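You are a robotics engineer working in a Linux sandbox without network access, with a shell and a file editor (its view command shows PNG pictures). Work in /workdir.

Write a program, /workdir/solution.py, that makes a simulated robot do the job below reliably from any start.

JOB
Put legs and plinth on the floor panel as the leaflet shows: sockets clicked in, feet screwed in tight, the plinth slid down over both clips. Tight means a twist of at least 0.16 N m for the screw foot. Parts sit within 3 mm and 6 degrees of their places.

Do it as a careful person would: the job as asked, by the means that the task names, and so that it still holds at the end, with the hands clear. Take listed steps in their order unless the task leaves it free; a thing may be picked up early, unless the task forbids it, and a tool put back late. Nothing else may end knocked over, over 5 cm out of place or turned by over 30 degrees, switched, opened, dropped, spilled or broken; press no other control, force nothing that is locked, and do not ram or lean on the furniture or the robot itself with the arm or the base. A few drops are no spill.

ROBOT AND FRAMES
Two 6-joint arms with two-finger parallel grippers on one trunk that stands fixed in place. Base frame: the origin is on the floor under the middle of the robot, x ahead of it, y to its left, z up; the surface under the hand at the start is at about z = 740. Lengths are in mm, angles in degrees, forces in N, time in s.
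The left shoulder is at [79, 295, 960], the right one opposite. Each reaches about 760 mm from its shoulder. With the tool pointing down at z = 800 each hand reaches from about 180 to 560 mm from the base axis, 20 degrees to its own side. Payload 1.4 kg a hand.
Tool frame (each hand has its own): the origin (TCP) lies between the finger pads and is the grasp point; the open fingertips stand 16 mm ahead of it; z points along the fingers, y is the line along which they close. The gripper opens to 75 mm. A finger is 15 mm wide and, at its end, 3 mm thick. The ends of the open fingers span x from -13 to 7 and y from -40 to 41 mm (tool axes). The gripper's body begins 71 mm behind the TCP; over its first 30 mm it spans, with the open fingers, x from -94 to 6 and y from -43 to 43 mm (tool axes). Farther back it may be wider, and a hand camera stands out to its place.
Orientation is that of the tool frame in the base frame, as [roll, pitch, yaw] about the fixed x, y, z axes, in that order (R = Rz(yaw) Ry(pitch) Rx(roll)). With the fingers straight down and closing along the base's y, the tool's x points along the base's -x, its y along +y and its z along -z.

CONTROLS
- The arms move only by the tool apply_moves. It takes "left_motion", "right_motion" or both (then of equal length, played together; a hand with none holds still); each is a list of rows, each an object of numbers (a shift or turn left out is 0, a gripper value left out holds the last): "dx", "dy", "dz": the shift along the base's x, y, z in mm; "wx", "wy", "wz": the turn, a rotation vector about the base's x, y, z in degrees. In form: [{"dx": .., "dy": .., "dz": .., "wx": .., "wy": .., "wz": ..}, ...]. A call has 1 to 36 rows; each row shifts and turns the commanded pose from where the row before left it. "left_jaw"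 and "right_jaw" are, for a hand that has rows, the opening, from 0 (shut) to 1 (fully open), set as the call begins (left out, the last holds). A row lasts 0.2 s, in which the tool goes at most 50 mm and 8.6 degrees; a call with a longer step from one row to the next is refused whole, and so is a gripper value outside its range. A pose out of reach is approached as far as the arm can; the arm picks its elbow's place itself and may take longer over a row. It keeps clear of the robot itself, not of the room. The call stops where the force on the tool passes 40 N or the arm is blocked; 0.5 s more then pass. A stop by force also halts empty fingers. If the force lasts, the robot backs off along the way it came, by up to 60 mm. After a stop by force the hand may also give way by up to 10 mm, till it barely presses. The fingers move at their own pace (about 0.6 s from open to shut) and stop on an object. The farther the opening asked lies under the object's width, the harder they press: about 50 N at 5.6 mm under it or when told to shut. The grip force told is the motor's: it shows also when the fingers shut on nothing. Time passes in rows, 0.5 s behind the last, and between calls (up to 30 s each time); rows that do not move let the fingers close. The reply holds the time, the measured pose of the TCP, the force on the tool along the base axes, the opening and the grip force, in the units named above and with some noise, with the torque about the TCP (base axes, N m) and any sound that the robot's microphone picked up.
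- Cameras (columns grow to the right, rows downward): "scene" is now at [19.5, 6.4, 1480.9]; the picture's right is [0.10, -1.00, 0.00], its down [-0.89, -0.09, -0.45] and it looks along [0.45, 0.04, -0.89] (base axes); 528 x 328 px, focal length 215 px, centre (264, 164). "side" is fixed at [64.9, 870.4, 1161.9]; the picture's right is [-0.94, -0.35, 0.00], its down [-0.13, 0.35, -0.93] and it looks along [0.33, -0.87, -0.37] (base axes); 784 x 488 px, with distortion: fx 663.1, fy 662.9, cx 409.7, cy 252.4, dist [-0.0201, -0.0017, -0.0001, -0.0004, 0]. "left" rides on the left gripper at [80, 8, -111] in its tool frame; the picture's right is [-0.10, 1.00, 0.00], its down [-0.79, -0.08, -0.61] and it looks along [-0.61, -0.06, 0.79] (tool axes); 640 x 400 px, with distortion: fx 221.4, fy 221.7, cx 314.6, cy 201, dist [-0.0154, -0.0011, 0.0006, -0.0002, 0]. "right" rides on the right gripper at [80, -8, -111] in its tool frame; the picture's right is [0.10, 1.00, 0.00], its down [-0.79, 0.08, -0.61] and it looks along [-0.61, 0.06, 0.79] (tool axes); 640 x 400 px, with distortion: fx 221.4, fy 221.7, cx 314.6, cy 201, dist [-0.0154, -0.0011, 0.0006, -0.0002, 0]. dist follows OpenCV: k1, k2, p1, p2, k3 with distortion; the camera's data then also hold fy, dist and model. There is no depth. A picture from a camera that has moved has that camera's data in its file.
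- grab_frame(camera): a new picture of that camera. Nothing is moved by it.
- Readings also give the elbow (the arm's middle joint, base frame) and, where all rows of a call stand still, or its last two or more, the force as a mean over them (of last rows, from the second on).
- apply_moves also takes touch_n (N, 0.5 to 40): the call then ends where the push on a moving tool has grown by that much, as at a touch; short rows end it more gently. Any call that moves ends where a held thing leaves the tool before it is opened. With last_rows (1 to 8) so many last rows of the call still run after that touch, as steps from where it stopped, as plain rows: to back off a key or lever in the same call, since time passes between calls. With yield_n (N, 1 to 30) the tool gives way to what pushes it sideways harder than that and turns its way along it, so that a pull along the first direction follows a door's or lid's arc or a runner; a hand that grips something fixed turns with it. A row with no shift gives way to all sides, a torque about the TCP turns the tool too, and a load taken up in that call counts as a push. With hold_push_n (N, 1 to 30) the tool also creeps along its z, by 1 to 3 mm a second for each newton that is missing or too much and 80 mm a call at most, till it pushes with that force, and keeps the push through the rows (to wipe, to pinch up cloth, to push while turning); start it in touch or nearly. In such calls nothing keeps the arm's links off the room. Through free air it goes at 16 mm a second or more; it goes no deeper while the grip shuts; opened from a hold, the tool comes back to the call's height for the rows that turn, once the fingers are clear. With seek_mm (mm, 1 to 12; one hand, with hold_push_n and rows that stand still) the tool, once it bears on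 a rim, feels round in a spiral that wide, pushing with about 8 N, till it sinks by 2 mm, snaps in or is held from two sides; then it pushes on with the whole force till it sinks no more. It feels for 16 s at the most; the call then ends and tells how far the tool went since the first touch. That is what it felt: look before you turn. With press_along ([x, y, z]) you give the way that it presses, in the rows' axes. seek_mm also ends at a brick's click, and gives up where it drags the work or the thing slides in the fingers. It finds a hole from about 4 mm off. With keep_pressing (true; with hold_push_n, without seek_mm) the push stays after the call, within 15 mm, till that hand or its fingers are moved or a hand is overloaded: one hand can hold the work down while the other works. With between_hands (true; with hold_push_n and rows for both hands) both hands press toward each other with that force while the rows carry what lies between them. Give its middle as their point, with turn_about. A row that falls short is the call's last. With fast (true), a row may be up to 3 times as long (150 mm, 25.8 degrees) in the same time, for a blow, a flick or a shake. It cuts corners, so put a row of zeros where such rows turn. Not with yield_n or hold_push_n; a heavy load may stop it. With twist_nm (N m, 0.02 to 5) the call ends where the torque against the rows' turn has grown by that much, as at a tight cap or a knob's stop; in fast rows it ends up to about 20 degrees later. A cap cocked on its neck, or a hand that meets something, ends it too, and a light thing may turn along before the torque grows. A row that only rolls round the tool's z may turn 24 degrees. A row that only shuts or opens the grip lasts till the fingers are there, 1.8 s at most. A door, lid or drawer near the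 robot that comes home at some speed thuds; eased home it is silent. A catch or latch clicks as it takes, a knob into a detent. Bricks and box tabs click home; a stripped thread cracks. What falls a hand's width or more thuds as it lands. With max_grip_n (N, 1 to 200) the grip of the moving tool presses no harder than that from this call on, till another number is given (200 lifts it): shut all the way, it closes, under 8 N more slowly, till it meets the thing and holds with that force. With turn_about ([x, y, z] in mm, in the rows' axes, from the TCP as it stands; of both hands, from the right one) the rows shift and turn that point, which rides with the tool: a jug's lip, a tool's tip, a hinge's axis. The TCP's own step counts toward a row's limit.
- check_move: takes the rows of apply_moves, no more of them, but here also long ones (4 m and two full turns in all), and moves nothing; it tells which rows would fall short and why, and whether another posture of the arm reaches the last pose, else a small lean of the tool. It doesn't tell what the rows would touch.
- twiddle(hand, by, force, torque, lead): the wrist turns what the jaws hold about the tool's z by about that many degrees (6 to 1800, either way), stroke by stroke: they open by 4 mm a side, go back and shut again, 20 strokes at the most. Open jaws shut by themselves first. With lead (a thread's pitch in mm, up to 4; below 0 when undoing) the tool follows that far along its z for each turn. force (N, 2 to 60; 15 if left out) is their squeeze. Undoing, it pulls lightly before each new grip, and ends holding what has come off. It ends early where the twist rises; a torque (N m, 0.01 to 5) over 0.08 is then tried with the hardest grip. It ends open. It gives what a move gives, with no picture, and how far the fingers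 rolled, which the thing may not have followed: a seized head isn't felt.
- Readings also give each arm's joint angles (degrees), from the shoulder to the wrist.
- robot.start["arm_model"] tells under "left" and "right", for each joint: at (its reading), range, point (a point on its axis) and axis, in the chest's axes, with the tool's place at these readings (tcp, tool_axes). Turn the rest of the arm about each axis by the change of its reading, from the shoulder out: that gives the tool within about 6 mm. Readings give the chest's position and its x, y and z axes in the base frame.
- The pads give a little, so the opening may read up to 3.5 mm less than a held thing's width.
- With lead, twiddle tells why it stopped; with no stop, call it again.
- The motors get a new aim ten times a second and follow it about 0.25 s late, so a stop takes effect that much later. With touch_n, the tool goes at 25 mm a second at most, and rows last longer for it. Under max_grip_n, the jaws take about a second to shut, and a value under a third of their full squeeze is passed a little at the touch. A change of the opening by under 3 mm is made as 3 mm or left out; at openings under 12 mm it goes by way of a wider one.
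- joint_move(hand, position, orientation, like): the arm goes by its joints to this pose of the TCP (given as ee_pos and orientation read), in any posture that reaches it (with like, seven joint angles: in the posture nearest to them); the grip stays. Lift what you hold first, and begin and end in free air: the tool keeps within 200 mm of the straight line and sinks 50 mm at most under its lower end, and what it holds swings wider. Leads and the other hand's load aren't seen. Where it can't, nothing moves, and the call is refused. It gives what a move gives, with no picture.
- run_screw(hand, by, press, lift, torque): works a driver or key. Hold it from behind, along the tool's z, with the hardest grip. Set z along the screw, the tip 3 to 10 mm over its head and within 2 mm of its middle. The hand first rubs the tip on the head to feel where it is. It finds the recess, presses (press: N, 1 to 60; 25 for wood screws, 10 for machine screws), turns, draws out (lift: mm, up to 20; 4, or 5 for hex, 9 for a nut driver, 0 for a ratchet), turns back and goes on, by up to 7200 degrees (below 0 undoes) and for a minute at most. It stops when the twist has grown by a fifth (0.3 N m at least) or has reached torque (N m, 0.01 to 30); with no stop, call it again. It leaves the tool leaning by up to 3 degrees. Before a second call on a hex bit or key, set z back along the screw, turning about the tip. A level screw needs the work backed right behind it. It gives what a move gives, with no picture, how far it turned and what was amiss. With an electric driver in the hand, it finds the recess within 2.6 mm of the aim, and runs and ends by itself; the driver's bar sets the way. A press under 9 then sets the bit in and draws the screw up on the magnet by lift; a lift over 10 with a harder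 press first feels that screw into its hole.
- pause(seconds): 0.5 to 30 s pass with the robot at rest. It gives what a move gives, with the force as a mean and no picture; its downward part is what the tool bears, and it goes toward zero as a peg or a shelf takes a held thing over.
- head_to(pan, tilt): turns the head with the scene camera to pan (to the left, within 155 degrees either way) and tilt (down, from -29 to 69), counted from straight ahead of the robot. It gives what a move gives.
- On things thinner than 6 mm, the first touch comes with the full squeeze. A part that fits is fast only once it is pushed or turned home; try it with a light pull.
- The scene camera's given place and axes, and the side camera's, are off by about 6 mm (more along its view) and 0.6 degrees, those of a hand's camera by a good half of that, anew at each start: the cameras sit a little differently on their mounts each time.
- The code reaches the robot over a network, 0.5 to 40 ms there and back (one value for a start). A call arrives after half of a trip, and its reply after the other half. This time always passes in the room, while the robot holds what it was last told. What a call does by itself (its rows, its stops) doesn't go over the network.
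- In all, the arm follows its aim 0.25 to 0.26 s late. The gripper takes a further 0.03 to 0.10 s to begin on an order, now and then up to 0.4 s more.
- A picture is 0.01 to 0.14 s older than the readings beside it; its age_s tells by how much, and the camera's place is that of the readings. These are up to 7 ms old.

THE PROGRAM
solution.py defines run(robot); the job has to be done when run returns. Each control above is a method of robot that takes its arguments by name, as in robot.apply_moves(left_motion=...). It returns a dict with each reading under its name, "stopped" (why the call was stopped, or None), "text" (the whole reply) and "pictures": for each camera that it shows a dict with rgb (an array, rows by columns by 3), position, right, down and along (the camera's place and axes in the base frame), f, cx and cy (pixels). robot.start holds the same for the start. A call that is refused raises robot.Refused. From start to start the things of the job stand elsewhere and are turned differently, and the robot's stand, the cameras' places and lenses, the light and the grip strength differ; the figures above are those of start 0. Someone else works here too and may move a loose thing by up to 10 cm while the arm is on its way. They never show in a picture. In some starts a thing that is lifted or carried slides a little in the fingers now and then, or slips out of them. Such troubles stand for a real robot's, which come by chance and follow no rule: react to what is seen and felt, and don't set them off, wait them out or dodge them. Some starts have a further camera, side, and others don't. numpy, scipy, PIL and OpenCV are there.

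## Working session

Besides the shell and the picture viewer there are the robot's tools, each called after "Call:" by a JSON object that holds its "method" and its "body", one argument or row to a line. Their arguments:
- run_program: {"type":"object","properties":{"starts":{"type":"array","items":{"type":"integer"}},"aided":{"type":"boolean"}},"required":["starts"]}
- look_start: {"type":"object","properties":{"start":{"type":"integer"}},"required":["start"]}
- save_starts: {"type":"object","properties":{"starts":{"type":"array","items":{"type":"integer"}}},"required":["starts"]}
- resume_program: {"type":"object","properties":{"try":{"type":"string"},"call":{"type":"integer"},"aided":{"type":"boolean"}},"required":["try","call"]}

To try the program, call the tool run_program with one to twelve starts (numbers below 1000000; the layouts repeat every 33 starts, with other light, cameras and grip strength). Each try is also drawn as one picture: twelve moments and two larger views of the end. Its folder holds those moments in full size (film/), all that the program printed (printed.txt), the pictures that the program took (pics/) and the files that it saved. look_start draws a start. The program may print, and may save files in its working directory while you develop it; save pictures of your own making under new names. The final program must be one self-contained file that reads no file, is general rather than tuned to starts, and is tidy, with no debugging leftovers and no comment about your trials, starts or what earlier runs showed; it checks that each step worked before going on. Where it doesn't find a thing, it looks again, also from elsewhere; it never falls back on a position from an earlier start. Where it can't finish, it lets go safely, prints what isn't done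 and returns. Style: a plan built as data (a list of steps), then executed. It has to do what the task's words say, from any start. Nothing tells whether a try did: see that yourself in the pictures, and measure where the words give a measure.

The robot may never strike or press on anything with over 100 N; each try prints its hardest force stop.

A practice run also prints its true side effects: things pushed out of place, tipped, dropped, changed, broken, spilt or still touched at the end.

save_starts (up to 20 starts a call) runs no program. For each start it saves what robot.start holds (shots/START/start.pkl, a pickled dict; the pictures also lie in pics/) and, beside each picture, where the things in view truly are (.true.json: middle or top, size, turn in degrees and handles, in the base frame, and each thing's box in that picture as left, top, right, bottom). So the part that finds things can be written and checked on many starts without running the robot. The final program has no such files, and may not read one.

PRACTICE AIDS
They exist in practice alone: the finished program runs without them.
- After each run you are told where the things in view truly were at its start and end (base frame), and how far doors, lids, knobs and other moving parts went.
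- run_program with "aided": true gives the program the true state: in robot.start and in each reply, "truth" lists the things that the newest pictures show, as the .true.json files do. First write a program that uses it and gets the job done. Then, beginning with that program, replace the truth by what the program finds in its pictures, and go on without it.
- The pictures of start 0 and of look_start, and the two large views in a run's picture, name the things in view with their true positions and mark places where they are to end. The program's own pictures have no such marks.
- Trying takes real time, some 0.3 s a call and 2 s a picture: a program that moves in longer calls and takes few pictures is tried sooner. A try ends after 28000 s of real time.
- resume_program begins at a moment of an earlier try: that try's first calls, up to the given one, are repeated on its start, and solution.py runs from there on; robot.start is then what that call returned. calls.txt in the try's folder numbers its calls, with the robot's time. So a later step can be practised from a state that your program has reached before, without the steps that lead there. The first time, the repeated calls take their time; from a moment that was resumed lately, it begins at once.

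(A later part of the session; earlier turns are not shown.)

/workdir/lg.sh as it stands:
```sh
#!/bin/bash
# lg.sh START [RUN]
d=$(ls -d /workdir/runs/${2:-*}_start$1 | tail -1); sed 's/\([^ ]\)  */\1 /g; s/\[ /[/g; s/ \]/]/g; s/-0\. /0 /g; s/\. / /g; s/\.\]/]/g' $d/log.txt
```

Call:
{"method": "run_program", "body": {
  "starts": [0,2,4,5,13,8],
  "aided": true
}}

```text
start 0: the program ran to its end; ended at 1183 s after 594 calls; force stops 0; side effects: plinth board is still touched; picture: runs/030_start0/film.png
truly, at the start (base frame, mm): floor panel middle [418.0, -4.0, 749.0], turned -92.0 degrees; leg tube middle [217.0, 418.0, 794.0], turned -140.0 degrees; plinth clip middle [512.0, -229.0, 756.0], turned 141.0 degrees; leg tube middle [324.0, 222.0, 795.0], turned -90.0 degrees; plinth clip middle [523.0, -325.0, 753.0], turned 41.0 degrees; leg tube middle [396.0, 222.0, 795.0], turned -90.0 degrees; leg tube middle [553.0, 254.0, 785.0], turned 9.0 degrees; short plinth middle [360.0, -403.0, 799.0], turned 0.0 degrees; leg socket middle [346.0, 405.0, 767.0], turned -156.0 degrees; leg socket middle [482.0, 408.0, 767.0], turned -50.0 degrees; leg socket middle [295.0, 308.0, 768.0], turned -90.0 degrees; leg socket middle [404.0, 303.0, 768.0], turned 12.0 degrees; screw foot middle [268.0, -223.0, 771.0], turned -90.0 degrees; screw foot middle [313.0, -313.0, 770.0], turned -83.0 degrees; screw foot middle [355.0, -223.0, 771.0], turned -90.0 degrees; screw foot middle [414.0, -304.0, 770.0], turned -173.0 degrees
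truly, at the end (base frame, mm): floor panel middle [414.0, -6.0, 749.0], turned -92.0 degrees; leg tube middle [317.0, 103.0, 809.0], turned -151.0 degrees; plinth clip middle [497.0, -111.0, 791.0], turned 104.0 degrees; leg tube middle [490.0, -113.0, 809.0], turned -92.0 degrees; plinth clip middle [504.0, 95.0, 791.0], turned 81.0 degrees; leg tube middle [497.0, 96.0, 809.0], turned -92.0 degrees; leg tube middle [310.0, -107.0, 810.0], turned -34.0 degrees; short plinth middle [412.0, -26.0, 960.0], turned -7.0 degrees; leg socket middle [497.0, 96.0, 766.0], turned 88.0 degrees; leg socket middle [317.0, 103.0, 766.0], turned -92.0 degrees; leg socket middle [490.0, -113.0, 766.0], turned 88.0 degrees; leg socket middle [310.0, -107.0, 767.0], turned -92.0 degrees; screw foot middle [268.0, -222.0, 771.0], turned -90.0 degrees; screw foot middle [312.0, -312.0, 770.0], turned -83.0 degrees; screw foot middle [355.0, -222.0, 771.0], turned -90.0 degrees; screw foot middle [414.0, -303.0, 770.0], turned -173.0 degrees
put in tube 3: the left arm was stopped: stopped in row 8 (left hand): the held thing left the tool; the commanded pose is now the measured one
put in clip 2: the clip isn't where it was
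put in the plinth: the plinth didn't slide down over the clips
find the panel and the parts: the right arm was stopped: out of reach
find the panel and the parts: the right arm was stopped: out of reach
find the panel and the parts: the right arm was stopped: out of reach
find the panel and the parts: the right arm was stopped: out of reach
find the panel and the parts: the right arm was stopped: out of reach

start 2: the program ran to its end; ended at 1607 s after 788 calls; force stops 0; side effects: none; picture: runs/030_start2/film.png
truly, at the start (base frame, mm): floor panel middle [410.0, 0.0, 749.0], turned -90.0 degrees; leg tube middle [274.0, 383.0, 794.0], turned -21.0 degrees; plinth clip middle [627.0, -207.0, 747.0], turned -11.0 degrees; leg tube middle [344.0, 196.0, 794.0], turned -155.0 degrees; plinth clip middle [500.0, -310.0, 756.0], turned 90.0 degrees; leg tube middle [446.0, 222.0, 795.0], turned -90.0 degrees; leg tube middle [645.0, 217.0, 757.0], turned 90.0 degrees; short plinth middle [410.0, -403.0, 799.0], turned 0.0 degrees; leg socket middle [377.0, 374.0, 767.0], turned 102.0 degrees; leg socket middle [580.0, 353.0, 758.0], turned 1.0 degrees; leg socket middle [345.0, 308.0, 768.0], turned -90.0 degrees; leg socket middle [475.0, 308.0, 768.0], turned -90.0 degrees; screw foot middle [318.0, -223.0, 771.0], turned -90.0 degrees; screw foot middle [314.0, -340.0, 770.0], turned -23.0 degrees; screw foot middle [456.0, -197.0, 770.0], turned -5.0 degrees; screw foot middle [405.0, -310.0, 771.0], turned -90.0 degrees
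truly, at the end (base frame, mm): floor panel middle [408.0, 1.0, 749.0], turned -91.0 degrees; leg tube middle [310.0, 109.0, 810.0], turned -93.0 degrees; plinth clip middle [493.0, -105.0, 791.0], turned 91.0 degrees; leg tube middle [485.0, -105.0, 809.0], turned 148.0 degrees; plinth clip middle [497.0, 105.0, 791.0], turned 89.0 degrees; leg tube middle [490.0, 105.0, 809.0], turned -92.0 degrees; leg tube middle [305.0, -101.0, 809.0], turned -32.0 degrees; short plinth middle [528.0, 0.0, 808.0], turned 89.0 degrees; leg socket middle [485.0, -105.0, 766.0], turned -91.0 degrees; leg socket middle [490.0, 105.0, 766.0], turned 89.0 degrees; leg socket middle [310.0, 108.0, 767.0], turned 89.0 degrees; leg socket middle [305.0, -102.0, 766.0], turned 89.0 degrees; screw foot middle [309.0, 109.0, 848.0], turned -41.0 degrees; screw foot middle [485.0, -105.0, 847.0], turned 31.0 degrees; screw foot middle [305.0, -101.0, 847.0], turned 92.0 degrees; screw foot middle [490.0, 105.0, 848.0], turned -72.0 degrees
put in tube 4: the left arm was stopped: stopped in row 6 (left hand): the held thing left the tool; the commanded pose is now the measured one
All parts are in place.

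start 4: the program ran to its end; ended at 1878 s after 972 calls; force stops 0; side effects: none; picture: runs/030_start4/film.png
truly, at the start (base frame, mm): floor panel middle [410.0, 0.0, 749.0], turned -90.0 degrees; leg tube middle [285.0, 199.0, 794.0], turned 123.0 degrees; plinth clip middle [505.0, -220.0, 756.0], turned -114.0 degrees; leg tube middle [344.0, 199.0, 794.0], turned 16.0 degrees; plinth clip middle [556.0, -342.0, 756.0], turned -58.0 degrees; leg tube middle [429.0, 195.0, 794.0], turned 57.0 degrees; leg tube middle [653.0, 170.0, 757.0], turned 93.0 degrees; short plinth middle [438.0, -500.0, 752.0], turned 2.0 degrees; leg socket middle [379.0, 422.0, 767.0], turned -144.0 degrees; leg socket middle [522.0, 394.0, 768.0], turned -97.0 degrees; leg socket middle [348.0, 313.0, 768.0], turned -91.0 degrees; leg socket middle [457.0, 299.0, 768.0], turned -63.0 degrees; screw foot middle [364.0, -210.0, 770.0], turned 17.0 degrees; screw foot middle [318.0, -310.0, 771.0], turned -90.0 degrees; screw foot middle [479.0, -292.0, 770.0], turned -90.0 degrees; screw foot middle [405.0, -310.0, 771.0], turned -90.0 degrees
truly, at the end (base frame, mm): floor panel middle [405.0, -2.0, 749.0], turned -90.0 degrees; leg tube middle [306.0, 103.0, 809.0], turned 90.0 degrees; plinth clip middle [492.0, -107.0, 791.0], turned 90.0 degrees; leg tube middle [484.0, -107.0, 809.0], turned -30.0 degrees; plinth clip middle [493.0, 103.0, 791.0], turned 89.0 degrees; leg tube middle [485.0, 103.0, 809.0], turned 30.0 degrees; leg tube middle [305.0, -107.0, 809.0], turned 30.0 degrees; short plinth middle [526.0, -2.0, 808.0], turned 90.0 degrees; leg socket middle [484.0, -107.0, 766.0], turned 90.0 degrees; leg socket middle [485.0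, 103.0, 766.0], turned -90.0 degrees; leg socket middle [305.0, -107.0, 766.0], turned -90.0 degrees; leg socket middle [305.0, 103.0, 766.0], turned -90.0 degrees; screw foot middle [364.0, -210.0, 770.0], turned 17.0 degrees; screw foot middle [318.0, -310.0, 771.0], turned -90.0 degrees; screw foot middle [484.0, -107.0, 859.0], turned -74.0 degrees; screw foot middle [485.0, 103.0, 847.0], turned -37.0 degrees
put in tube 4: the right arm was stopped: stopped in row 4 (right hand): the arm was blocked; the commanded pose is now the measured one
screw foot 1 tight: foot 1 didn't get tight
screw foot 1 tight: foot 1 didn't get tight
screw foot 2 tight: the right arm was stopped: out of reach
screw foot 2 tight: the right arm was stopped: out of reach
screw foot 2 tight: the right arm was stopped: out of reach
screw foot 2 tight: the right arm was stopped: out of reach
screw foot 2 tight: foot 2 didn't get tight

start 5: the program ran to its end; ended at 2121 s after 1053 calls; force stops 0; side effects: none; picture: runs/030_start5/film.png
truly, at the start (base frame, mm): floor panel middle [460.0, 0.0, 749.0], turned -90.0 degrees; leg tube middle [341.0, 255.0, 794.0], turned 9.0 degrees; plinth clip middle [621.0, -221.0, 753.0], turned 166.0 degrees; leg tube middle [399.0, 192.0, 794.0], turned -6.0 degrees; plinth clip middle [612.0, -316.0, 756.0], turned 60.0 degrees; leg tube middle [506.0, 186.0, 794.0], turned -168.0 degrees; leg tube middle [636.0, 213.0, 785.0], turned -127.0 degrees; short plinth middle [460.0, -403.0, 799.0], turned 0.0 degrees; leg socket middle [435.0, 437.0, 763.0], turned -175.0 degrees; leg socket middle [575.0, 392.0, 767.0], turned 148.0 degrees; leg socket middle [424.0, 291.0, 767.0], turned 115.0 degrees; leg socket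 middle [570.0, 297.0, 767.0], turned 7.0 degrees; screw foot middle [368.0, -223.0, 771.0], turned -90.0 degrees; screw foot middle [368.0, -310.0, 771.0], turned -90.0 degrees; screw foot middle [539.0, -210.0, 770.0], turned -139.0 degrees; screw foot middle [515.0, -302.0, 770.0], turned -45.0 degrees
truly, at the end (base frame, mm): floor panel middle [414.0, 0.0, 749.0], turned -89.0 degrees; leg tube middle [313.0, 104.0, 810.0], turned 29.0 degrees; plinth clip middle [503.0, -103.0, 791.0], turned 91.0 degrees; leg tube middle [492.0, 106.0, 809.0], turned 29.0 degrees; plinth clip middle [500.0, 106.0, 791.0], turned 91.0 degrees; leg tube middle [495.0, -104.0, 809.0], turned 151.0 degrees; leg tube middle [315.0, -106.0, 809.0], turned -90.0 degrees; short plinth middle [534.0, 2.0, 808.0], turned 91.0 degrees; leg socket middle [313.0, 104.0, 767.0], turned 91.0 degrees; leg socket middle [495.0, -104.0, 766.0], turned 91.0 degrees; leg socket middle [315.0, -106.0, 766.0], turned 91.0 degrees; leg socket middle [492.0, 106.0, 766.0], turned 91.0 degrees; screw foot middle [495.0, -104.0, 847.0], turned -68.0 degrees; screw foot middle [313.0, 104.0, 848.0], turned -89.0 degrees; screw foot middle [315.0, -106.0, 847.0], turned -144.0 degrees; screw foot middle [492.0, 106.0, 847.0], turned -45.0 degrees
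put in socket 3: the left arm was stopped: stopped in row 4 (left hand): the held thing left the tool; the commanded pose is now the measured one
put in tube 2: tube 2 didn't find its way in
put in tube 4: the tube can't be made out in the fingers
put in foot 3: foot 3 didn't find its way in
All parts are in place.

start 13: the program ran to its end; ended at 1614 s after 753 calls; force stops 0; side effects: none; picture: runs/030_start13/film.png
truly, at the start (base frame, mm): floor panel middle [424.0, 51.0, 749.0], turned -6.0 degrees; leg tube middle [386.0, 471.0, 794.0], turned -1.0 degrees; plinth clip middle [500.0, -175.0, 756.0], turned 90.0 degrees; leg tube middle [374.0, 272.0, 795.0], turned -90.0 degrees; plinth clip middle [577.0, -252.0, 752.0], turned -121.0 degrees; leg tube middle [446.0, 272.0, 795.0], turned -90.0 degrees; leg tube middle [647.0, 295.0, 756.0], turned 97.0 degrees; short plinth middle [410.0, -353.0, 799.0], turned 0.0 degrees; leg socket middle [291.0, 457.0, 767.0], turned -30.0 degrees; leg socket middle [475.0, 445.0, 768.0], turned -90.0 degrees; leg socket middle [569.0, 388.0, 763.0], turned -105.0 degrees; leg socket middle [475.0, 358.0, 768.0], turned -90.0 degrees; screw foot middle [318.0, -173.0, 771.0], turned -90.0 degrees; screw foot middle [328.0, -288.0, 770.0], turned 30.0 degrees; screw foot middle [405.0, -173.0, 771.0], turned -90.0 degrees; screw foot middle [429.0, -294.0, 770.0], turned 2.0 degrees
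truly, at the end (base frame, mm): floor panel middle [424.0, 51.0, 749.0], turned -6.0 degrees; leg tube middle [327.0, 140.0, 809.0], turned -66.0 degrees; plinth clip middle [328.0, 148.0, 791.0], turned 174.0 degrees; leg tube middle [309.0, -38.0, 809.0], turned -125.0 degrees; plinth clip middle [537.0, 128.0, 791.0], turned 174.0 degrees; leg tube middle [536.0, 120.0, 809.0], turned -126.0 degrees; leg tube middle [518.0, -59.0, 809.0], turned 54.0 degrees; short plinth middle [410.0, -353.0, 799.0], turned 0.0 degrees; leg socket middle [309.0, -38.0, 766.0], turned 174.0 degrees; leg socket middle [518.0, -59.0, 766.0], turned 174.0 degrees; leg socket middle [536.0, 120.0, 766.0], turned 174.0 degrees; leg socket middle [327.0, 141.0, 766.0], turned 174.0 degrees; screw foot middle [318.0, -173.0, 771.0], turned -90.0 degrees; screw foot middle [328.0, -288.0, 770.0], turned 30.0 degrees; screw foot middle [405.0, -173.0, 771.0], turned -90.0 degrees; screw foot middle [429.0, -294.0, 770.0], turned 2.0 degrees
put in tube 4: the tube isn't where it was
put in tube 4: the tube isn't where it was
put in clip 1: clip 1 doesn't sit as it should
put in clip 2: the left arm was stopped: stopped in row 7 (left hand): the held thing left the tool; the commanded pose is now the measured one
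put in the plinth: the plinth isn't where it was
put in the plinth: the plinth isn't where it was
put in the plinth: the plinth isn't where it was
put in the plinth: the plinth isn't where it was

start 8: the program ran to its end; ended at 2170 s after 1098 calls; force stops 0; side effects: none; picture: runs/030_start8/film.png
truly, at the start (base frame, mm): floor panel middle [344.0, 105.0, 749.0], turned -90.0 degrees; leg tube middle [252.0, 322.0, 795.0], turned -90.0 degrees; plinth clip middle [504.0, -105.0, 756.0], turned 132.0 degrees; leg tube middle [324.0, 322.0, 795.0], turned -90.0 degrees; plinth clip middle [493.0, -205.0, 756.0], turned 153.0 degrees; leg tube middle [396.0, 322.0, 795.0], turned -90.0 degrees; leg tube middle [506.0, 320.0, 794.0], turned -106.0 degrees; short plinth middle [438.0, -328.0, 799.0], turned -12.0 degrees; leg socket middle [257.0, 499.0, 767.0], turned -170.0 degrees; leg socket middle [526.0, 487.0, 758.0], turned 179.0 degrees; leg socket middle [295.0, 408.0, 768.0], turned -90.0 degrees; leg socket middle [425.0, 408.0, 768.0], turned -90.0 degrees; screw foot middle [277.0, -131.0, 771.0], turned -90.0 degrees; screw foot middle [277.0, -218.0, 771.0], turned -90.0 degrees; screw foot middle [364.0, -131.0, 771.0], turned -90.0 degrees; screw foot middle [414.0, -215.0, 770.0], turned 1.0 degrees
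truly, at the end (base frame, mm): floor panel middle [344.0, 105.0, 749.0], turned -90.0 degrees; leg tube middle [245.0, 211.0, 809.0], turned -92.0 degrees; plinth clip middle [430.0, 203.0, 791.0], turned 38.0 degrees; leg tube middle [423.0, -1.0, 809.0], turned -151.0 degrees; plinth clip middle [431.0, -1.0, 791.0], turned 89.0 degrees; leg tube middle [425.0, 209.0, 809.0], turned -92.0 degrees; leg tube middle [243.0, 1.0, 809.0], turned -152.0 degrees; short plinth middle [466.0, 103.0, 808.0], turned 89.0 degrees; leg socket middle [423.0, -1.0, 766.0], turned 90.0 degrees; leg socket middle [425.0, 209.0, 766.0], turned 90.0 degrees; leg socket middle [245.0, 211.0, 766.0], turned 90.0 degrees; leg socket middle [243.0, 1.0, 766.0], turned 90.0 degrees; screw foot middle [425.0, 209.0, 847.0], turned -57.0 degrees; screw foot middle [243.0, 1.0, 847.0], turned -80.0 degrees; screw foot middle [245.0, 211.0, 847.0], turned -30.0 degrees; screw foot middle [423.0, -1.0, 847.0], turned 56.0 degrees
screw foot 2 tight: foot 2 didn't get tight
screw foot 2 tight: the right arm was stopped: out of reach
screw foot 2 tight: foot 2 didn't get tight
screw foot 2 tight: foot 2 didn't get tight
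screw foot 2 tight: foot 2 didn't get tight
screw foot 2 tight: foot 2 didn't get tight
put in foot 4: foot 4 doesn't sit as it should
All parts are in place.
```

```bash
cd /workdir; for s in 0 2 4 5 8 13; do ./lg.sh $s | tail -1; done; ./lg.sh 0 | cut -c1-190 | awk '/== put in clip 1/{f=1} f' | grep -v plan_move
```

```text
END #594 t=1183.2 real=1813
END #788 t=1606.6 real=2469
END #972 t=1877.6 real=3095
END #1053 t=2120.7 real=3013
END #1098 t=2169.7 real=3312
END #753 t=1614.0 real=1801
== put in clip 1 #402 t=794.4 real=1112
put_in( clip 1 ) #402
 choose_part #402 clip<[523.2 -312.5 747.7] y-139 t14> Move(9.1 right w42 at goal [9 -34 27] <[509.1 105.4 784] y-92 t0> last)
 confirm #405 True clip<[524.1 -313.4 746.6] y-139 t14> 0.54/152[1 -1 -1 1 0 4] 0.54/149[1 -1 -1 0 0 3] 0.58/151[1 -1 -1 0 0 1] 0.61/143[1 -1 -1 -1 0 -2] TRUE d[8 5 -1] y41 t14
 take #409 o41.0 e[-0.8 -0.7 -2 -0.3 -0.1 -0.1] tool [-9 -21 -18]
 lift_off #411 0.64/114[1 0 0 0 0 0] TRUE d[9 5 -1] y41 t15
 sight #413 0.70/115[0 0 0 0 0 0] P0.65/308[-1 -1 -1 0 0 0] e[1.4 0.7 92 0.8 0.2 -0.3] F[-1.2 -1.1 0.2]
 sight #415 0.70/115[0 0 0 0 0 0] P0.65/288[0 0 0 0 0 0] e[1.3 -0.2 79.9 0.5 0 -0.2] F[0.4 0.3 0.1]
 sight #419 0.66/115[0 0 0 0 0 0] P0.68/256[-1 0 0 0 0 0] e[-0.3 -0.3 64.1 -0.3 0.1 -0.1] F[0.1 0.2 0]
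 stir #421 5 e[4.1 4.4 12.9 1.1 -1.6 0.1] F[-1.8 -2.5 4.3] (11s)
 stir #422 8 e[1.3 1.7 10.6 0.3 -1.2 0.1] F[-1.6 -1 5.7] (12s)
 stir #423 8 e[0.8 2.3 13.6 0.4 -1.2 0.3] F[-4.4 -4.6 7.7] (12s)
 stir #424 8 e[1.9 1 12.6 0.3 -1.2 0.1] F[-0.7 -0.1 10.2] (11s)
 stir #425 5 e[-1 -0.5 2.6 -0.5 -0.6 0.5] F[-0.2 0 12.1] (11s)
 stir #426 5 e[-5.9 -3.1 -33 -1.2 1.5 0.2] F[6.3 5 2.9] (10s)
 work_down #426 True e[-5.9 -3.1 -2.2 -1.2 1.5 0.2] F[6.3 5 2.9] (73s)
 sight #427 0.80/67[0 0 0 0 0 0] P0.66/221[-5 -4 -1 0 0 0] e[-0.6 -0.4 -0.4 -0.6 0.9 -0.5] F[6.3 5 2.9]
 sits #432 True clip 1 P0.63/281[3 2 -1 0 0 0] 0.67/52[0 1 -1 -1 0 0] TRUE d[8 7 -1] y87 t0
== put in clip 2 #432 t=857.7 real=1232
put_in( clip 2 ) #432
 choose_part #432 clip<[511.6 -229.2 751.8] y-39 t22> Move(7.0 right w42 at goal [-8 -29 -31] <[498.1 -106.6 784] y-92 t0> last)
 confirm #435 False clip<[511.6 -229.2 751.8] y-39 t22> 0.18/146[2 5 1 0 1 -2] 0.22/139[2 4 1 1 1 1] 0.22/137[0 -7 -1 2 0 -1] 0.23/126[-1 -7 -1 1 0 -3] TRUE d[-5 8 4] y159 t17
SETBACK the clip isn't where it was
== find the panel and the parts #435 t=863.2 real=1237
free_hands( ) #435
sits #450 True clip 1 P0.71/1318[0 -1 0 0 0 0] 0.58/249[-1 0 1 -1 0 -1] TRUE d[8 6 0] y87 t0
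sits #450 True tube 4 0.69/272[0 0 1 -1 0 0] TRUE d[6 4 -2] y-34 t1
sits #450 True tube 3 0.69/350[0 0 0 0 0 1] TRUE d[7 5 -0] y-151 t0
sits #450 True tube 2 0.60/309[0 1 0 0 0 0] TRUE d[6 5 -0] y-92 t0
confirm #475 True foot<[275 -216.3 750.4] y-148 t1> 0.75/279[0 -1 0 -1 0 0] TRUE d[7 7 0] y-90 t0
confirm #475 True foot<[360.7 -215.7 749.9] y152 t2> 0.74/374[0 0 0 0 1 1] TRUE d[6 7 -0] y-90 t0
confirm #475 True foot<[318 -305.5 749.2] y75 t2> 0.65/319[1 0 0 0 0 0] TRUE d[6 7 0] y-83 t2
confirm #475 True clip<[523.1 -232.6 748.3] y-5 t20> 0.36/445[7 -1 0 -1 -1 -6] 0.34/447[5 -1 1 -1 0 -7] 0.33/411[2 0 1 1 5 1] 0.39/421[7 -1 1 1 -1 5] TRUE d[2 6 3] y159 t17
confirm #475 True foot<[419.8 -296.7 748.9] y111 t2> 0.71/393[1 1 -1 1 -1 -1] TRUE d[6 8 -0] y-173 t0
confirm #475 True plinth<[366.2 -392.6 749] y-180 t0> 0.63/1098[0 1 0 0 0 0] 0.60/1003[0 0 0 0 0 0] 0.58/1074[-1 0 0 0 0 0] 0.61/996[0 0 0 0 0 0] TRUE d[6 7 0] y0 t0
survey #475 panel <[421.1 -0.2 758] y-92 t0> missing []
      foot<[275 -216.3 750.4] y-148 t1>
      foot<[360.7 -215.7 749.9] y152 t2>
      foot<[318 -305.5 749.2] y75 t2>
      clip<[523.1 -232.6 748.3] y-5 t20>
      foot<[419.8 -296.7 748.9] y111 t2>
      plinth<[366.2 -392.6 749] y-180 t0> (69s)
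== put in clip 2 #475 t=944.2 real=1306
put_in( clip 2 ) #475
 choose_part #475 clip<[523.1 -232.6 748.3] y-5 t20> Move(8.7 right w42 at goal [-11 -29 -41] <[497.4 -107.9 784] y-92 t0> last)
 confirm #478 True clip<[526.2 -231.6 746] y-37 t17> 0.54/147[3 1 -2 1 -3 1] 0.57/140[3 1 -2 1 -3 1] 0.61/131[3 1 -2 4 -3 9] 0.64/131[3 1 -2 0 -3 -1] TRUE d[9 6 -1] y159 t17
 confirm #480 True clip<[526.7 -230.8 745.1] y-37 t16> 0.53/151[0 1 -1 1 -1 0] 0.54/146[0 1 -1 0 -1 0] 0.56/141[1 1 -1 0 -1 -1] 0.58/136[1 1 -1 0 -1 0] TRUE d[9 7 -2] y159 t17
 take #485 o40.9 e[0.2 0 -0.7 -0.2 0.2 -0.1] tool [12 -8 31]
 lift_off #487 0.55/138[0 0 0 0 0 3] TRUE d[10 7 -1] y159 t17
 sight #489 0.58/137[0 0 0 0 -1 0] P0.66/353[0 1 0 0 0 0] e[1.2 -0.3 90.5 0.1 -0.7 -1.2] F[-0.6 0.3 -0.2]
 sight #491 0.59/137[0 0 0 0 0 0] P0.65/350[1 -1 1 0 0 0] e[1.1 1.2 80.8 0.3 0 -0.3] F[0.2 -0.5 0.3]
 stir #494 6 e[2.2 -1.2 2.6 0.1 -0.5 -0.1] F[0.9 0.6 4] (10s)
 stir #495 8 e[-2.4 -1.8 -11.5 0.1 1.5 -0.2] F[0.7 0.5 0] (11s)
 sight #496 0.65/88[0 0 0 0 0 1] P0.60/370[-1 0 0 0 0 0] e[-2 -3 54.4 -0.4 1.4 0.4] F[0.7 0.5 0]
 work_down #500 True e[2.2 1.5 -0.4 0.5 -0.1 -0.1] F[1.2 -0.2 2.5] (21s)
 sight #501 0.80/29[0 0 0 0 1 0] P0.61/285[1 0 1 0 0 0] e[0.2 -1.3 -0.7 1.1 0.4 0.1] F[1.2 -0.2 2.5]
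 sits #506 True clip 2 P0.63/380[-1 0 0 0 0 0] 0.62/34[0 0 -1 0 0 0] TRUE d[8 4 -0] y100 t0
== put in the plinth #506 t=1009.1 real=1397
hang_plinth( the plinth ) #506
 choose_part #506 plinth<[366.2 -392.6 749] y-180 t0> Move(10.2 right w16 at goal [31 -32 84] <[539.2 -2.9 758] y-92 t0> last)
 confirm #508 True plinth<[367.2 -392.9 748] y180 t0> 0.92/83[1 0 -1 0 0 0] 0.71/106[-2 -1 -1 0 -1 0] 0.75/101[-1 -1 -1 0 -1 0] 0.73/101[1 0 -1 0 0 0] TRUE d[7 6 -1] y0 t0
 take #512 o15.8 e[0.4 0.5 -0.7 0 0.2 0.2] tool [0 -40 -0]
 lift_off #514 0.80/48[-2 0 1 0 0 0] TRUE d[5 7 1] y0 t1
 sight #518 0.61/170[-1 0 -1 0 0 0] P0.60/753[1 -1 1 0 0 0] e[9 -0.7 45.3 -0.5 1.3 -0.3] F[0.4 0.4 -3.2]
 sight #523 0.61/147[0 0 1 0 0 0] P0.61/748[0 0 1 0 0 0] e[13.9 -1.1 26.9 -0.5 0 0] F[0.3 0 -3.7]
 stir #531 5 e[-0.6 4.5 9.8 0.2 -0.6 0.5] F[2.1 1.3 1.8] (16s)
 stir #532 5 e[-0.8 5.8 9.7 0.5 -0.7 0.6] F[0.5 0.5 0.9] (14s)
 stir #533 8 e[-0.5 7.9 9.9 1.1 -0.8 0.6] F[4.6 2 4] (15s)
 stir #534 8 e[-0.9 7.6 9 1.2 -0.5 0.6] F[5.6 3.6 5.9] (14s)
 stir #535 5 e[-2.5 6.4 6.7 0.8 0.1 0.6] F[1.2 0.4 9.3] (12s)
 stir #536 5 e[-2 6.8 7.2 0.9 -0.2 0.6] F[5.1 1.1 10.6] (12s)
 work_down #536 False e[-2 6.8 6.2 0.9 -0.2 0.6] F[5.1 1.1 10.6] (103s)
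 stir #537 5 e[-0.6 3.5 0.9 0.3 0.2 0.2] F[1.4 1.1 -3.5] (8s)
 sight #540 0.55/187[3 -6 1 -5 0 0] P0.59/748[0 0 1 0 0 0] e[23.1 -0.9 64.7 -4.4 -1.5 0.5] F[1.4 0.1 -2.7]
 sight #545 0.59/145[-2 -1 -4 0 0 0] P0.61/749[0 0 1 0 0 0] e[14.2 -0.3 27.9 0.1 -0.1 -0.1] F[-0.8 -1 -3.2]
 stir #551 5 e[1.7 2.7 10.5 0.1 -1.1 0.2] F[3.6 2.2 1.4] (13s)
 stir #552 5 e[1.5 3.5 11 0.1 -1.1 0.4] F[6.3 2.2 0.8] (12s)
 stir #553 8 e[0.7 5.9 10.4 0.7 -1.4 0.8] F[3.5 2.1 2.1] (19s)
 stir #554 8 e[1 5.4 9.7 0.9 -1 0.9] F[5.3 1.7 4.4] (15s)
 stir #555 5 e[-1.3 4.8 7.3 0.5 -0.6 0.9] F[1.8 0.7 8.8] (12s)
 stir #556 5 e[-1.3 4.8 7.1 0.5 -0.5 0.9] F[1.8 1.5 10] (12s)
 work_down #556 False e[-1.3 4.8 6.1 0.5 -0.5 0.9] F[1.8 1.5 10] (96s)
 stir #557 5 e[1.9 1.3 3.6 0.3 -0.4 -0] F[-2.7 -0.7 -3.8] (11s)
 sight #560 0.55/178[-1 -7 -1 -5 0 0] P0.60/750[0 0 1 0 0 0] e[14.2 -5 55 -4.5 -0.3 0.2] F[-0.5 -0.4 -3.3]
 sight #565 0.60/142[1 -1 1 0 0 0] P0.61/749[0 0 1 0 0 0] e[16.3 -0.6 29.7 0.1 -0.4 -0.4] F[0.2 -0.3 -3.7]
 stir #571 5 e[0.6 3.6 13 0.4 -0.7 0.1] F[2.1 0.3 2.4] (15s)
 stir #572 8 e[0.8 5.5 13.6 0.7 -0.6 0.4] F[2.2 1 2.9] (16s)
 stir #573 8 e[0.5 6 12.9 0.9 -0.8 0.4] F[2.4 0 6.9] (15s)
 stir #574 5 e[-0.5 4.5 11.9 0.5 -0.5 0.3] F[1.9 0.4 11.4] (12s)
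 stir #575 5 e[-0.6 4.8 12 0.6 -0.5 0.3] F[1.4 0.5 10.2] (10s)
 work_down #575 False e[-0.6 4.8 11 0.6 -0.5 0.3] F[1.4 0.5 10.2] (88s)
 stir #576 5 e[0.3 2.4 1.7 0.3 -0.4 -0] F[4.4 0.6 -4] (10s)
SETBACK the plinth didn't slide down over the clips
== find the panel and the parts #577 t=1163.0 real=1792
free_hands( ) #577
 set_down( <[411.5 3.1 758] y178 t0> ) #580
   !! #581 right hand out of reach, approached as far as the arm can: row 20 (row 20: the arm would meet the other arm; short by 29.0 mm and 1.0 degrees)
SETBACK the right arm was stopped: out of reach
== find the panel and the parts #581 t=1171.2 real=1802
free_hands( ) #581
 set_down( <[411.5 3.1 758] y178 t0> ) #584
   !! #585 right hand out of reach, approached as far as the arm can: row 3 (row 3: the arm would meet the other arm; short by 27.0 mm and 1.0 degrees)
SETBACK the right arm was stopped: out of reach
== find the panel and the parts #585 t=1175.9 real=1806
free_hands( ) #585
   !! #588 right hand out of reach, approached as far as the arm can: row 3 (row 3: the arm would meet the other arm; short by 10.0 mm and 0.0 degrees)
SETBACK the right arm was stopped: out of reach
== find the panel and the parts #588 t=1178.5 real=1809
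free_hands( ) #588
   !! #591 right hand out of reach, approached as far as the arm can: row 2 (row 2: the arm would meet the other arm; short by 6.0 mm and 0.0 degrees)
SETBACK the right arm was stopped: out of reach
== find the panel and the parts #591 t=1181.0 real=1811
free_hands( ) #591
   !! #594 right hand out of reach, approached as far as the arm can: row 1 (row 1: the arm would meet the other arm; short by 3.0 mm and 0.0 degrees)
SETBACK the right arm was stopped: out of reach
== find the panel and the parts #594 t=1183.2 real=1813
END #594 t=1183.2 real=1813
```

```bash
cd /workdir; ./lg.sh 4 | cut -c1-170 | awk '/== put in foot 1/{f=1} f' | grep -vE "plan_move|^      |^sits|^confirm|free_hands|^survey" | head -120
```

```text
== put in foot 1 #560 t=1058.1 real=1943
put_in( foot 1 ) #560
 choose_part #560 foot<[394.8 -304.9 748] y-123 t2> Move(6.7 right w54 at goal [11 -34 34] <[473.6 108.3 838] y-70 t0> last)
 confirm #563 True foot<[397.2 -305.3 749.1] y-123 t1> 0.62/111[2 0 1 0 -2 0] TRUE d[-8 4 -1] y-90 t0
 take #567 o52.9 e[0 0.1 -0.7 -0.1 -0.1 0.2] tool [-5 -35 -18]
 lift_off #569 0.50/106[4 -1 0 -1 -2 0] TRUE d[-6 5 -0] y-90 t0
 sight #571 0.55/106[1 1 -1 1 0 -1] P0.60/190[-4 0 -2 0 0 0] e[7.3 2.9 36.1 1.4 -0.7 -0.8] F[-1.3 -1.1 -1.1]
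 sight #573 0.50/106[0 0 0 0 0 0] P0.55/186[-1 2 -2 0 0 0] P0.55/186[-1 2 -2 0 0 0] e[2.7 -0.6 21.8 0.6 -0.1 -0.5] F[0.1 0.6 -0.1]
 stir #577 6 e[-1.2 -0.5 2.3 0.3 0 0] F[-2 -1.9 2.7] (16s)
 sight #578 0.51/90[0 0 0 0 0 0] P0.58/198[-1 -1 -2 0 0 0] e[-1 -0.1 13.2 0.6 -0.3 0.1] F[-2 -1.9 2.7]
 work_down #579 True e[0.5 1.2 0.5 0.4 -0.1 -0] F[1.8 1.1 1.9] (10s)
 sits #584 True foot 1 P0.61/128[0 0 0 0 0 0] 0.59/96[0 0 -2 0 0 0] TRUE d[-17 6 -0] y-37 t0
== screw foot 1 tight #584 t=1099.1 real=2038
tighten( foot 1 ) #584
 choose_stroke #584 Stroke(left 10 70 -130)
 confirm #588 True foot<[471.1 108.5 837.7] y-70 t1> P0.69/290[2 1 -2 0 0 0] 0.74/95[0 -1 0 0 1 0] TRUE d[-14 5 -0] y-37 t0
 spin #594 o0.0 F[-1.3 -1.1 5.7] T-0.03 (22s)
SETBACK foot 1 didn't get tight
== find the panel and the parts #598 t=1127.8 real=2100
== screw foot 1 tight #640 t=1208.2 real=2164
tighten( foot 1 ) #640
 choose_stroke #640 Stroke(left 10 70 -130)
 confirm #643 True foot<[472 110.7 837.8] y1 t1> P0.69/292[-1 3 -1 0 0 0] 0.74/96[1 1 1 0 1 0] TRUE d[-13 8 -0] y-102 t0
 spin #649 o0.0 F[-1.7 -0.4 4.3] T-0.01 (21s)
SETBACK foot 1 didn't get tight
== find the panel and the parts #653 t=1234.6 real=2226
== screw foot 1 tight #693 t=1308.2 real=2284
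tighten( foot 1 ) #693
 choose_stroke #693 Stroke(left 10 70 -130)
 confirm #696 True foot<[472.1 109.2 836.2] y-0 t0> P0.69/286[-1 2 -2 0 0 0] 0.76/95[0 0 2 0 0 0] 0.72/94[0 1 6 1 0 0] TRUE d[-13 6 -1] y-162 t0
 spin #701 o53.3 F[-0.1 -0.4 -0.1] T0.04 (19s)
 spin #703 o53.8 F[0 -1 -0.8] T0.07 (18s)
 spin #705 o53.6 F[-2.6 1.5 -2] T0.05 (20s)
 spin #707 o53.3 F[-0.3 0.2 0.8] T0.00 (22s)
 spin #709 o53.1 F[-2.1 1.1 -0.3] T0.05 (20s)
 pull #712 False yaw -134 F[1.1 1.5 0.1] T0.04 (16s)
 pull #731 False yaw -134 F[-0.7 -0.8 -0.2] T0.05 (96s)
 pull #747 True yaw -55 F[-0.4 -1.1 1.6] T0.44 (87s)
 sits #752 True foot 1 P0.67/601[2 -2 -2 0 0 0] 0.66/92[-1 0 0 1 0 0] TRUE d[-12 4 -2] y-37 t0
== put in foot 2 #752 t=1419.1 real=2667
put_in( foot 2 ) #752
 choose_part #752 foot<[467.7 -286.6 748.1] y71 t2> Move(3.5 right w54 at goal [7 -24 30] <[473 -102.1 838] y90 t0> last)
 confirm #756 True foot<[470.6 -284.9 747] y71 t1> 0.69/104[3 2 -1 0 -1 0] TRUE d[-8 7 -2] y-90 t0
 take #762 o52.2 e[-0.2 -0.8 -0.5 0 0.1 -0] tool [3 -25 11]
 lift_off #764 0.67/103[2 0 0 0 -1 1] TRUE d[-6 7 -1] y-90 t0
 sight #766 0.56/103[-1 -1 0 0 0 0] P0.51/467[-1 1 0 0 0 0] P0.51/467[-1 1 0 0 0 0] e[2.2 0.8 35.6 0.1 -0.2 0.7] F[-0.4 0.4 -1.2]
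 sight #768 0.58/102[0 0 0 0 0 -1] P0.50/434[0 0 0 0 0 0] P0.50/440[0 1 0 0 0 0] e[2 0.6 22.5 0.5 -0.4 -0.5] F[0.1 0.1 0]
 stir #772 6 e[-1.1 0 2.4 0 -0.2 0.4] F[-2.9 -1.1 3.1] (17s)
 sight #773 0.55/85[0 0 0 0 0 0] P0.51/432[-1 0 -1 0 0 0] P0.51/432[-1 0 -1 0 0 0] e[-1.2 -1.5 13 0.1 -0.1 0.1] F[-2.9 -1.1 3.1]
 work_down #775 True e[1.9 2.4 -0.7 0.3 -0.1 0.1] F[2.1 1.1 0] (21s)
 sits #780 True foot 2 P0.52/440[1 -2 1 0 0 0] P0.52/440[1 -2 1 0 0 0] 0.51/97[1 0 -2 1 0 0] TRUE d[-12 5 1] y-72 t0
== screw foot 2 tight #780 t=1463.1 real=2750
tighten( foot 2 ) #780
 choose_stroke #780 Stroke(right 10 130 -70)
   !! #782 right hand out of reach, approached as far as the arm can: row 2 (row 2: joint 4 at its end (1 is at the shoulder); short by 6.0 mm and 2.0 degrees)
SETBACK the right arm was stopped: out of reach
== find the panel and the parts #782 t=1470.1 real=2754
== screw foot 2 tight #822 t=1551.1 real=2818
tighten( foot 2 ) #822
 choose_stroke #822 Stroke(right 10 130 -70)
   !! #825 right hand out of reach, approached as far as the arm can: row 3 (row 3: joint 4 at its end (1 is at the shoulder); short by 5.0 mm and 2.0 degrees)
SETBACK the right arm was stopped: out of reach
== find the panel and the parts #825 t=1564.0 real=2825
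== screw foot 2 tight #867 t=1649.8 real=2888
tighten( foot 2 ) #867
 choose_stroke #867 Stroke(right 10 130 -70)
   !! #870 right hand out of reach, approached as far as the arm can: row 3 (row 3: joint 4 at its end (1 is at the shoulder); short by 5.0 mm and 2.0 degrees)
SETBACK the right arm was stopped: out of reach
== find the panel and the parts #870 t=1662.4 real=2897
== screw foot 2 tight #911 t=1748.2 real=2965
tighten( foot 2 ) #911
 choose_stroke #911 Stroke(right 10 130 -70)
   !! #914 right hand out of reach, approached as far as the arm can: row 2 (row 2: joint 4 at its end (1 is at the shoulder); short by 6.0 mm and 2.0 degrees)
SETBACK the right arm was stopped: out of reach
== find the panel and the parts #914 t=1761.2 real=2972
== screw foot 2 tight #958 t=1847.2 real=3037
tighten( foot 2 ) #958
 choose_stroke #958 Stroke(right 10 120 -70)
 confirm #962 True foot<[467.6 -101 836.2] y89 t1> P0.53/615[-4 -1 1 0 0 0] P0.53/615[-4 -1 1 0 0 0] 0.78/94[0 2 -2 0 0 0] 0.79/94[-1 3 3 1 1 -1] TRUE d[-16 6 -2] y-72 t0
 spin #968 o0.0 F[0.8 -0.6 5] T-0.03 (20s)
SETBACK foot 2 didn't get tight
== find the panel and the parts #972 t=1877.6 real=3095
END #972 t=1877.6 real=3095
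```

```bash
cd /workdir; grep -E "^(58[6-9]|59[0-8]|69[5-9]|70[0-9]|71[0-3]|74[0-9]|96[0-9]) " runs/030_start4/trace.txt | cut -c1-170; for s in 2 5 8; do echo == $s;  ./lg.sh $s | cut -c1-120 | grep -E "choose_stroke|spin|pull|SETBACK" | sed 's/ ([0-9]*s)//' | awk '/choose_stroke/{printf "\n%s %s %s %s %s: ",$2,$3,$4,$5,$6; next} /spin/{printf "%s ",$3; next} /pull/{printf "P%s/%s/%s ",$3,$5,$NF;next} {printf "[%s] ",$0}'; done
```

```text
586 1110.4 l 19 {'left_jaw': 0.88} [489.5, 85.5, 962.3] F [-1.4, 1.2, 0.0] T [-0.07, -0.1, -0.04] o 65.7  
587 1111.3 l 2  [483.3, 86.2, 957.5] F [1.1, 0.4, 0.0] T [-0.06, -0.08, -0.04] o 65.7  
589 1113.6 l 6  [477.4, 93.0, 922.7] F [1.2, -0.9, 0.6] T [-0.02, 0.04, -0.01] o 65.7  
590 1115.7 l 8  [482.4, 89.9, 902.8] F [2.4, -0.9, 5.4] T [-0.02, -0.09, 0.0] o 65.5  
591 1116.4 l 1  [484.2, 89.7, 901.5] F [1.8, -1.2, 7.5] T [-0.05, -0.14, 0.04] o 65.5  
592 1117.1 l 1  [485.7, 89.6, 900.4] F [-1.8, 0.0, 9.1] T [-0.05, -0.22, 0.02] o 65.4  
593 1117.8 l 1  [485.4, 90.0, 899.9] F [-3.1, 0.6, 7.6] T [-0.12, -0.12, 0.0] o 65.4  
594 1122.6 l 21 {'fast': 1, 'max_grip_n': 10, 'left_jaw': 0.0} [473.1, 92.0, 903.9] F [-1.3, -1.1, 5.7] T [0.02, 0.03, -0.03] o 0.0  
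595 1123.7 l 3  [467.9, 91.2, 906.4] F [2.4, -2.3, 1.8] T [0.04, 0.0, 0.02] o 0.0  
596 1124.5 l 1  [463.9, 92.2, 907.4] F [4.2, -1.2, 1.6] T [0.02, -0.01, 0.03] o 0.0  
597 1125.6 l 1 {'left_jaw': 0.88} [460.6, 91.7, 907.7] F [0.1, 1.0, -0.4] T [0.0, 0.0, -0.01] o 65.9  
598 1127.8 l 8  [460.5, 99.7, 967.2] F [0.3, -0.4, -0.1] T [-0.02, -0.03, 0.0] o 65.9  
695 1318.5 l 1  [489.2, 84.8, 955.8] F [-2.7, 1.7, -0.7] T [-0.08, -0.13, -0.05] o 65.7  
697 1320.8 l 6  [481.6, 93.8, 923.6] F [0.8, -0.3, 0.4] T [0.0, -0.01, 0.02] o 65.7  
698 1322.9 l 8  [482.5, 93.4, 888.1] F [1.4, 0.3, 0.1] T [0.0, 0.04, 0.0] o 65.7  
699 1323.6 l 1  [484.4, 94.2, 889.5] F [-0.9, -0.1, 0.8] T [0.0, 0.02, 0.04] o 65.7  
700 1324.3 l 1  [486.7, 92.5, 892.2] F [-2.4, 0.4, 0.5] T [0.0, 0.0, 0.02] o 65.7  
701 1329.1 l 21 {'fast': 1, 'max_grip_n': 10, 'left_jaw': 0.0} [483.8, 97.4, 887.0] F [-0.1, -0.4, -0.1] T [-0.06, -0.14, 0.04] o 53.3  
702 1333.4 l 19 {'fast': 1, 'left_jaw': 0.88} [481.9, 92.5, 890.4] F [-0.6, -0.3, 0.0] T [-0.02, 0.01, 0.04] o 66.4  
703 1338.2 l 21 {'fast': 1, 'max_grip_n': 10, 'left_jaw': 0.0} [484.0, 96.9, 886.6] F [0.0, -1.0, -0.8] T [-0.04, -0.09, 0.07] o 53.8  
704 1342.5 l 19 {'fast': 1, 'left_jaw': 0.88} [481.9, 92.9, 887.6] F [-0.8, 0.3, -0.8] T [-0.03, -0.01, -0.02] o 65.7  
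705 1347.2 l 21 {'fast': 1, 'max_grip_n': 10, 'left_jaw': 0.0} [483.9, 97.6, 883.1] F [-2.6, 1.5, -2.0] T [-0.05, -0.11, 0.05] o 53.6  
706 1351.6 l 19 {'fast': 1, 'left_jaw': 0.88} [481.4, 93.0, 886.4] F [-2.8, 1.0, 0.5] T [-0.05, -0.02, -0.02] o 65.7  
707 1356.3 l 21 {'fast': 1, 'max_grip_n': 10, 'left_jaw': 0.0} [483.2, 97.1, 882.6] F [-0.3, 0.2, 0.8] T [-0.07, -0.07, 0.0] o 53.3  
708 1360.6 l 19 {'fast': 1, 'left_jaw': 0.88} [481.9, 93.3, 883.2] F [-0.1, 0.3, 0.0] T [0.0, 0.0, 0.02] o 66.4  
709 1365.2 l 20 {'fast': 1, 'max_grip_n': 10, 'left_jaw': 0.0} [482.4, 97.8, 878.7] F [-2.1, 1.1, -0.3] T [-0.07, -0.14, 0.05] o 53.1  
710 1365.9 l 1 {'max_grip_n': 30, 'left_jaw': 0.0} [482.7, 97.6, 879.0] F [0.8, 0.5, 0.6] T [-0.04, -0.12, 0.06] o 52.6  
711 1367.0 l 3  [482.9, 97.6, 878.6] F [0.2, 0.3, 0.7] T [-0.04, -0.09, 0.05] o 52.6  
712 1368.1 l 3  [483.5, 98.0, 878.4] F [1.1, 1.5, 0.1] T [-0.06, -0.12, 0.04] o 52.6  
713 1372.5 l 19 {'fast': 1, 'left_jaw': 0.88} [482.0, 92.9, 883.4] F [-1.5, 1.3, -0.4] T [0.0, -0.04, 0.02] o 65.7  
740 1406.6 l 3  [480.1, 93.9, 883.1] F [-0.4, -0.3, 0.4] T [0.0, -0.01, 0.01] o 52.6  
741 1407.7 l 3  [479.4, 94.1, 882.6] F [-2.3, 1.6, -0.3] T [0.0, -0.06, 0.05] o 52.6  
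742 1408.8 l 3  [479.6, 94.1, 882.8] F [-0.6, -0.5, 0.0] T [0.09, -0.07, 0.18] o 52.6  
743 1410.0 l 3  [479.8, 94.4, 882.8] F [-0.8, 0.0, -0.3] T [0.13, -0.12, 0.24] o 52.6  
744 1411.1 l 3  [479.9, 94.4, 883.0] F [-2.3, -0.3, 0.0] T [0.04, -0.08, 0.32] o 52.6  
745 1412.2 l 3  [480.2, 94.8, 883.1] F [0.0, -0.6, 0.6] T [0.1, -0.12, 0.31] o 52.6  
746 1413.3 l 3  [480.3, 94.6, 883.1] F [0.3, -1.3, 0.4] T [0.09, -0.14, 0.32] o 52.6  
747 1414.4 l 3  [480.1, 94.6, 883.0] F [-0.4, -1.1, 1.6] T [0.07, -0.2, 0.44] o 52.6  
748 1415.3 l 2  [477.6, 94.9, 883.4] F [0.1, -1.3, 1.6] T [0.04, 0.08, 0.22] o 52.6  
749 1416.1 l 1  [475.3, 94.8, 884.3] F [1.9, -1.2, 2.8] T [0.03, 0.17, 0.17] o 52.6  
960 1859.0 r 27 {'right_jaw': 0.88} [504.7, -102.6, 961.1] F [-1.8, -0.5, -0.7] T [0.06, -0.14, -0.02] o 65.9  
961 1859.9 r 2  [496.0, -103.8, 953.5] F [2.9, 0.9, 0.5] T [0.09, -0.18, -0.02] o 65.9  
963 1863.3 r 6  [470.1, -105.5, 926.1] F [0.9, 0.1, 0.6] T [-0.03, 0.02, 0.0] o 65.9  
964 1865.4 r 8  [473.8, -102.9, 903.0] F [1.4, 0.9, 4.7] T [0.04, -0.08, 0.01] o 65.9  
965 1866.2 r 1  [477.0, -101.6, 901.9] F [1.2, 0.2, 7.4] T [0.04, -0.11, -0.02] o 65.8  
966 1866.9 r 1  [479.0, -101.3, 900.3] F [-3.9, -1.3, 6.5] T [0.08, -0.11, 0.0] o 65.8  
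967 1867.6 r 1  [480.3, -100.7, 899.6] F [-4.4, -1.1, 9.6] T [0.11, -0.19, 0.0] o 65.7  
968 1872.1 r 20 {'fast': 1, 'max_grip_n': 10, 'right_jaw': 0.0} [482.3, -101.7, 904.4] F [0.8, -0.6, 5.0] T [0.02, -0.04, -0.03] o 0.0  
969 1873.6 r 5  [477.0, -105.7, 906.8] F [2.8, 1.9, 0.3] T [0.03, 0.01, -0.03] o 0.0  
== 2
[SETBACK the left arm was stopped: stopped in row 6 (left hand): the held thing left the tool; the commanded pose is now ] 
#546 Stroke(left 20 50 -100): o52.8 o53.4 o52.8 o53.2 o53.4 o52.8 o53.6 o53.2 o52.8 o53.6 PTrue/-53/T0.56 
#610 Stroke(right 20 100 -50): o53.2 o52.8 o53.2 o53.2 o52.8 o53.4 o52.8 o53.2 o53.2 o52.8 PTrue/-11/T0.48 
#674 Stroke(left 0 60 -140): o52.8 o53.2 o53.6 o53.4 o53.0 o52.8 o53.2 PFalse/-143/T0.01 PTrue/5/T0.62 
#735 Stroke(right 0 140 -60): o53.2 o53.2 o52.8 o52.4 o52.8 o53.2 o53.2 PFalse/-64/T0.04 PTrue/80/T0.61 == 5
[SETBACK the left arm was stopped: stopped in row 4 (left hand): the held thing left the tool; the commanded pose is now ] [SETBACK tube 2 didn't find its way in] [SETBACK the tube can't be made out in the fingers] 
#714 Stroke(left 20 50 -100): o53.2 o52.8 o53.2 o52.9 o52.6 o53.2 o52.9 o52.9 o53.2 o52.6 PTrue/-61/T0.57 
#788 Stroke(right 20 100 -50): o52.8 o53.2 o52.9 o52.9 o53.1 o52.6 o53.2 o52.9 o52.9 o53.2 PTrue/-9/T0.66 [SETBACK foot 3 didn't find its way in] 
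#938 Stroke(left 0 60 -140): o52.4 o52.8 o52.9 o53.1 o53.2 o52.5 o52.6 PTrue/-16/T0.60 
#999 Stroke(right 0 140 -60): o52.8 o52.5 o52.9 o52.9 o53.1 o52.9 o52.5 PFalse/-64/T0.03 PTrue/87/T0.43 == 8

#439 Stroke(left 0 80 -120): o53.4 o53.1 o52.5 o52.8 o53.4 o53.1 o53.1 PTrue/-0/T0.47 
#500 Stroke(right 10 130 -50): o0.0 [SETBACK foot 2 didn't get tight] 
#553 Stroke(right 10 130 -40): [SETBACK the right arm was stopped: out of reach] 
#596 Stroke(right 10 130 -50): o0.0 [SETBACK foot 2 didn't get tight] 
#651 Stroke(right 10 130 -50): o0.0 [SETBACK foot 2 didn't get tight] 
#708 Stroke(right 10 130 -50): o0.0 [SETBACK foot 2 didn't get tight] 
#765 Stroke(right 10 130 -50): o0.0 [SETBACK foot 2 didn't get tight] 
#820 Stroke(right 10 130 -50): o53.4 o53.1 o53.1 PFalse/-49/T0.03 PFalse/-49/T0.04 PFalse/-50/T-0.01 PFalse/-49/T-0.01 PTrue/38/T0.54 
#928 Stroke(left 0 80 -120): o53.1 o52.8 o52.8 o53.1 o53.1 o52.8 o52.8 PFalse/-123/T0.04 PTrue/18/T0.79 [SETBACK foot 4 doesn't sit as it should] 
#1045 Stroke(right 0 160 -40): o52.5 o52.8 o53.4 o53.4 o53.1 o52.8 o52.5 PFalse/-43/T0.06 PTrue/104/T0.44 
```

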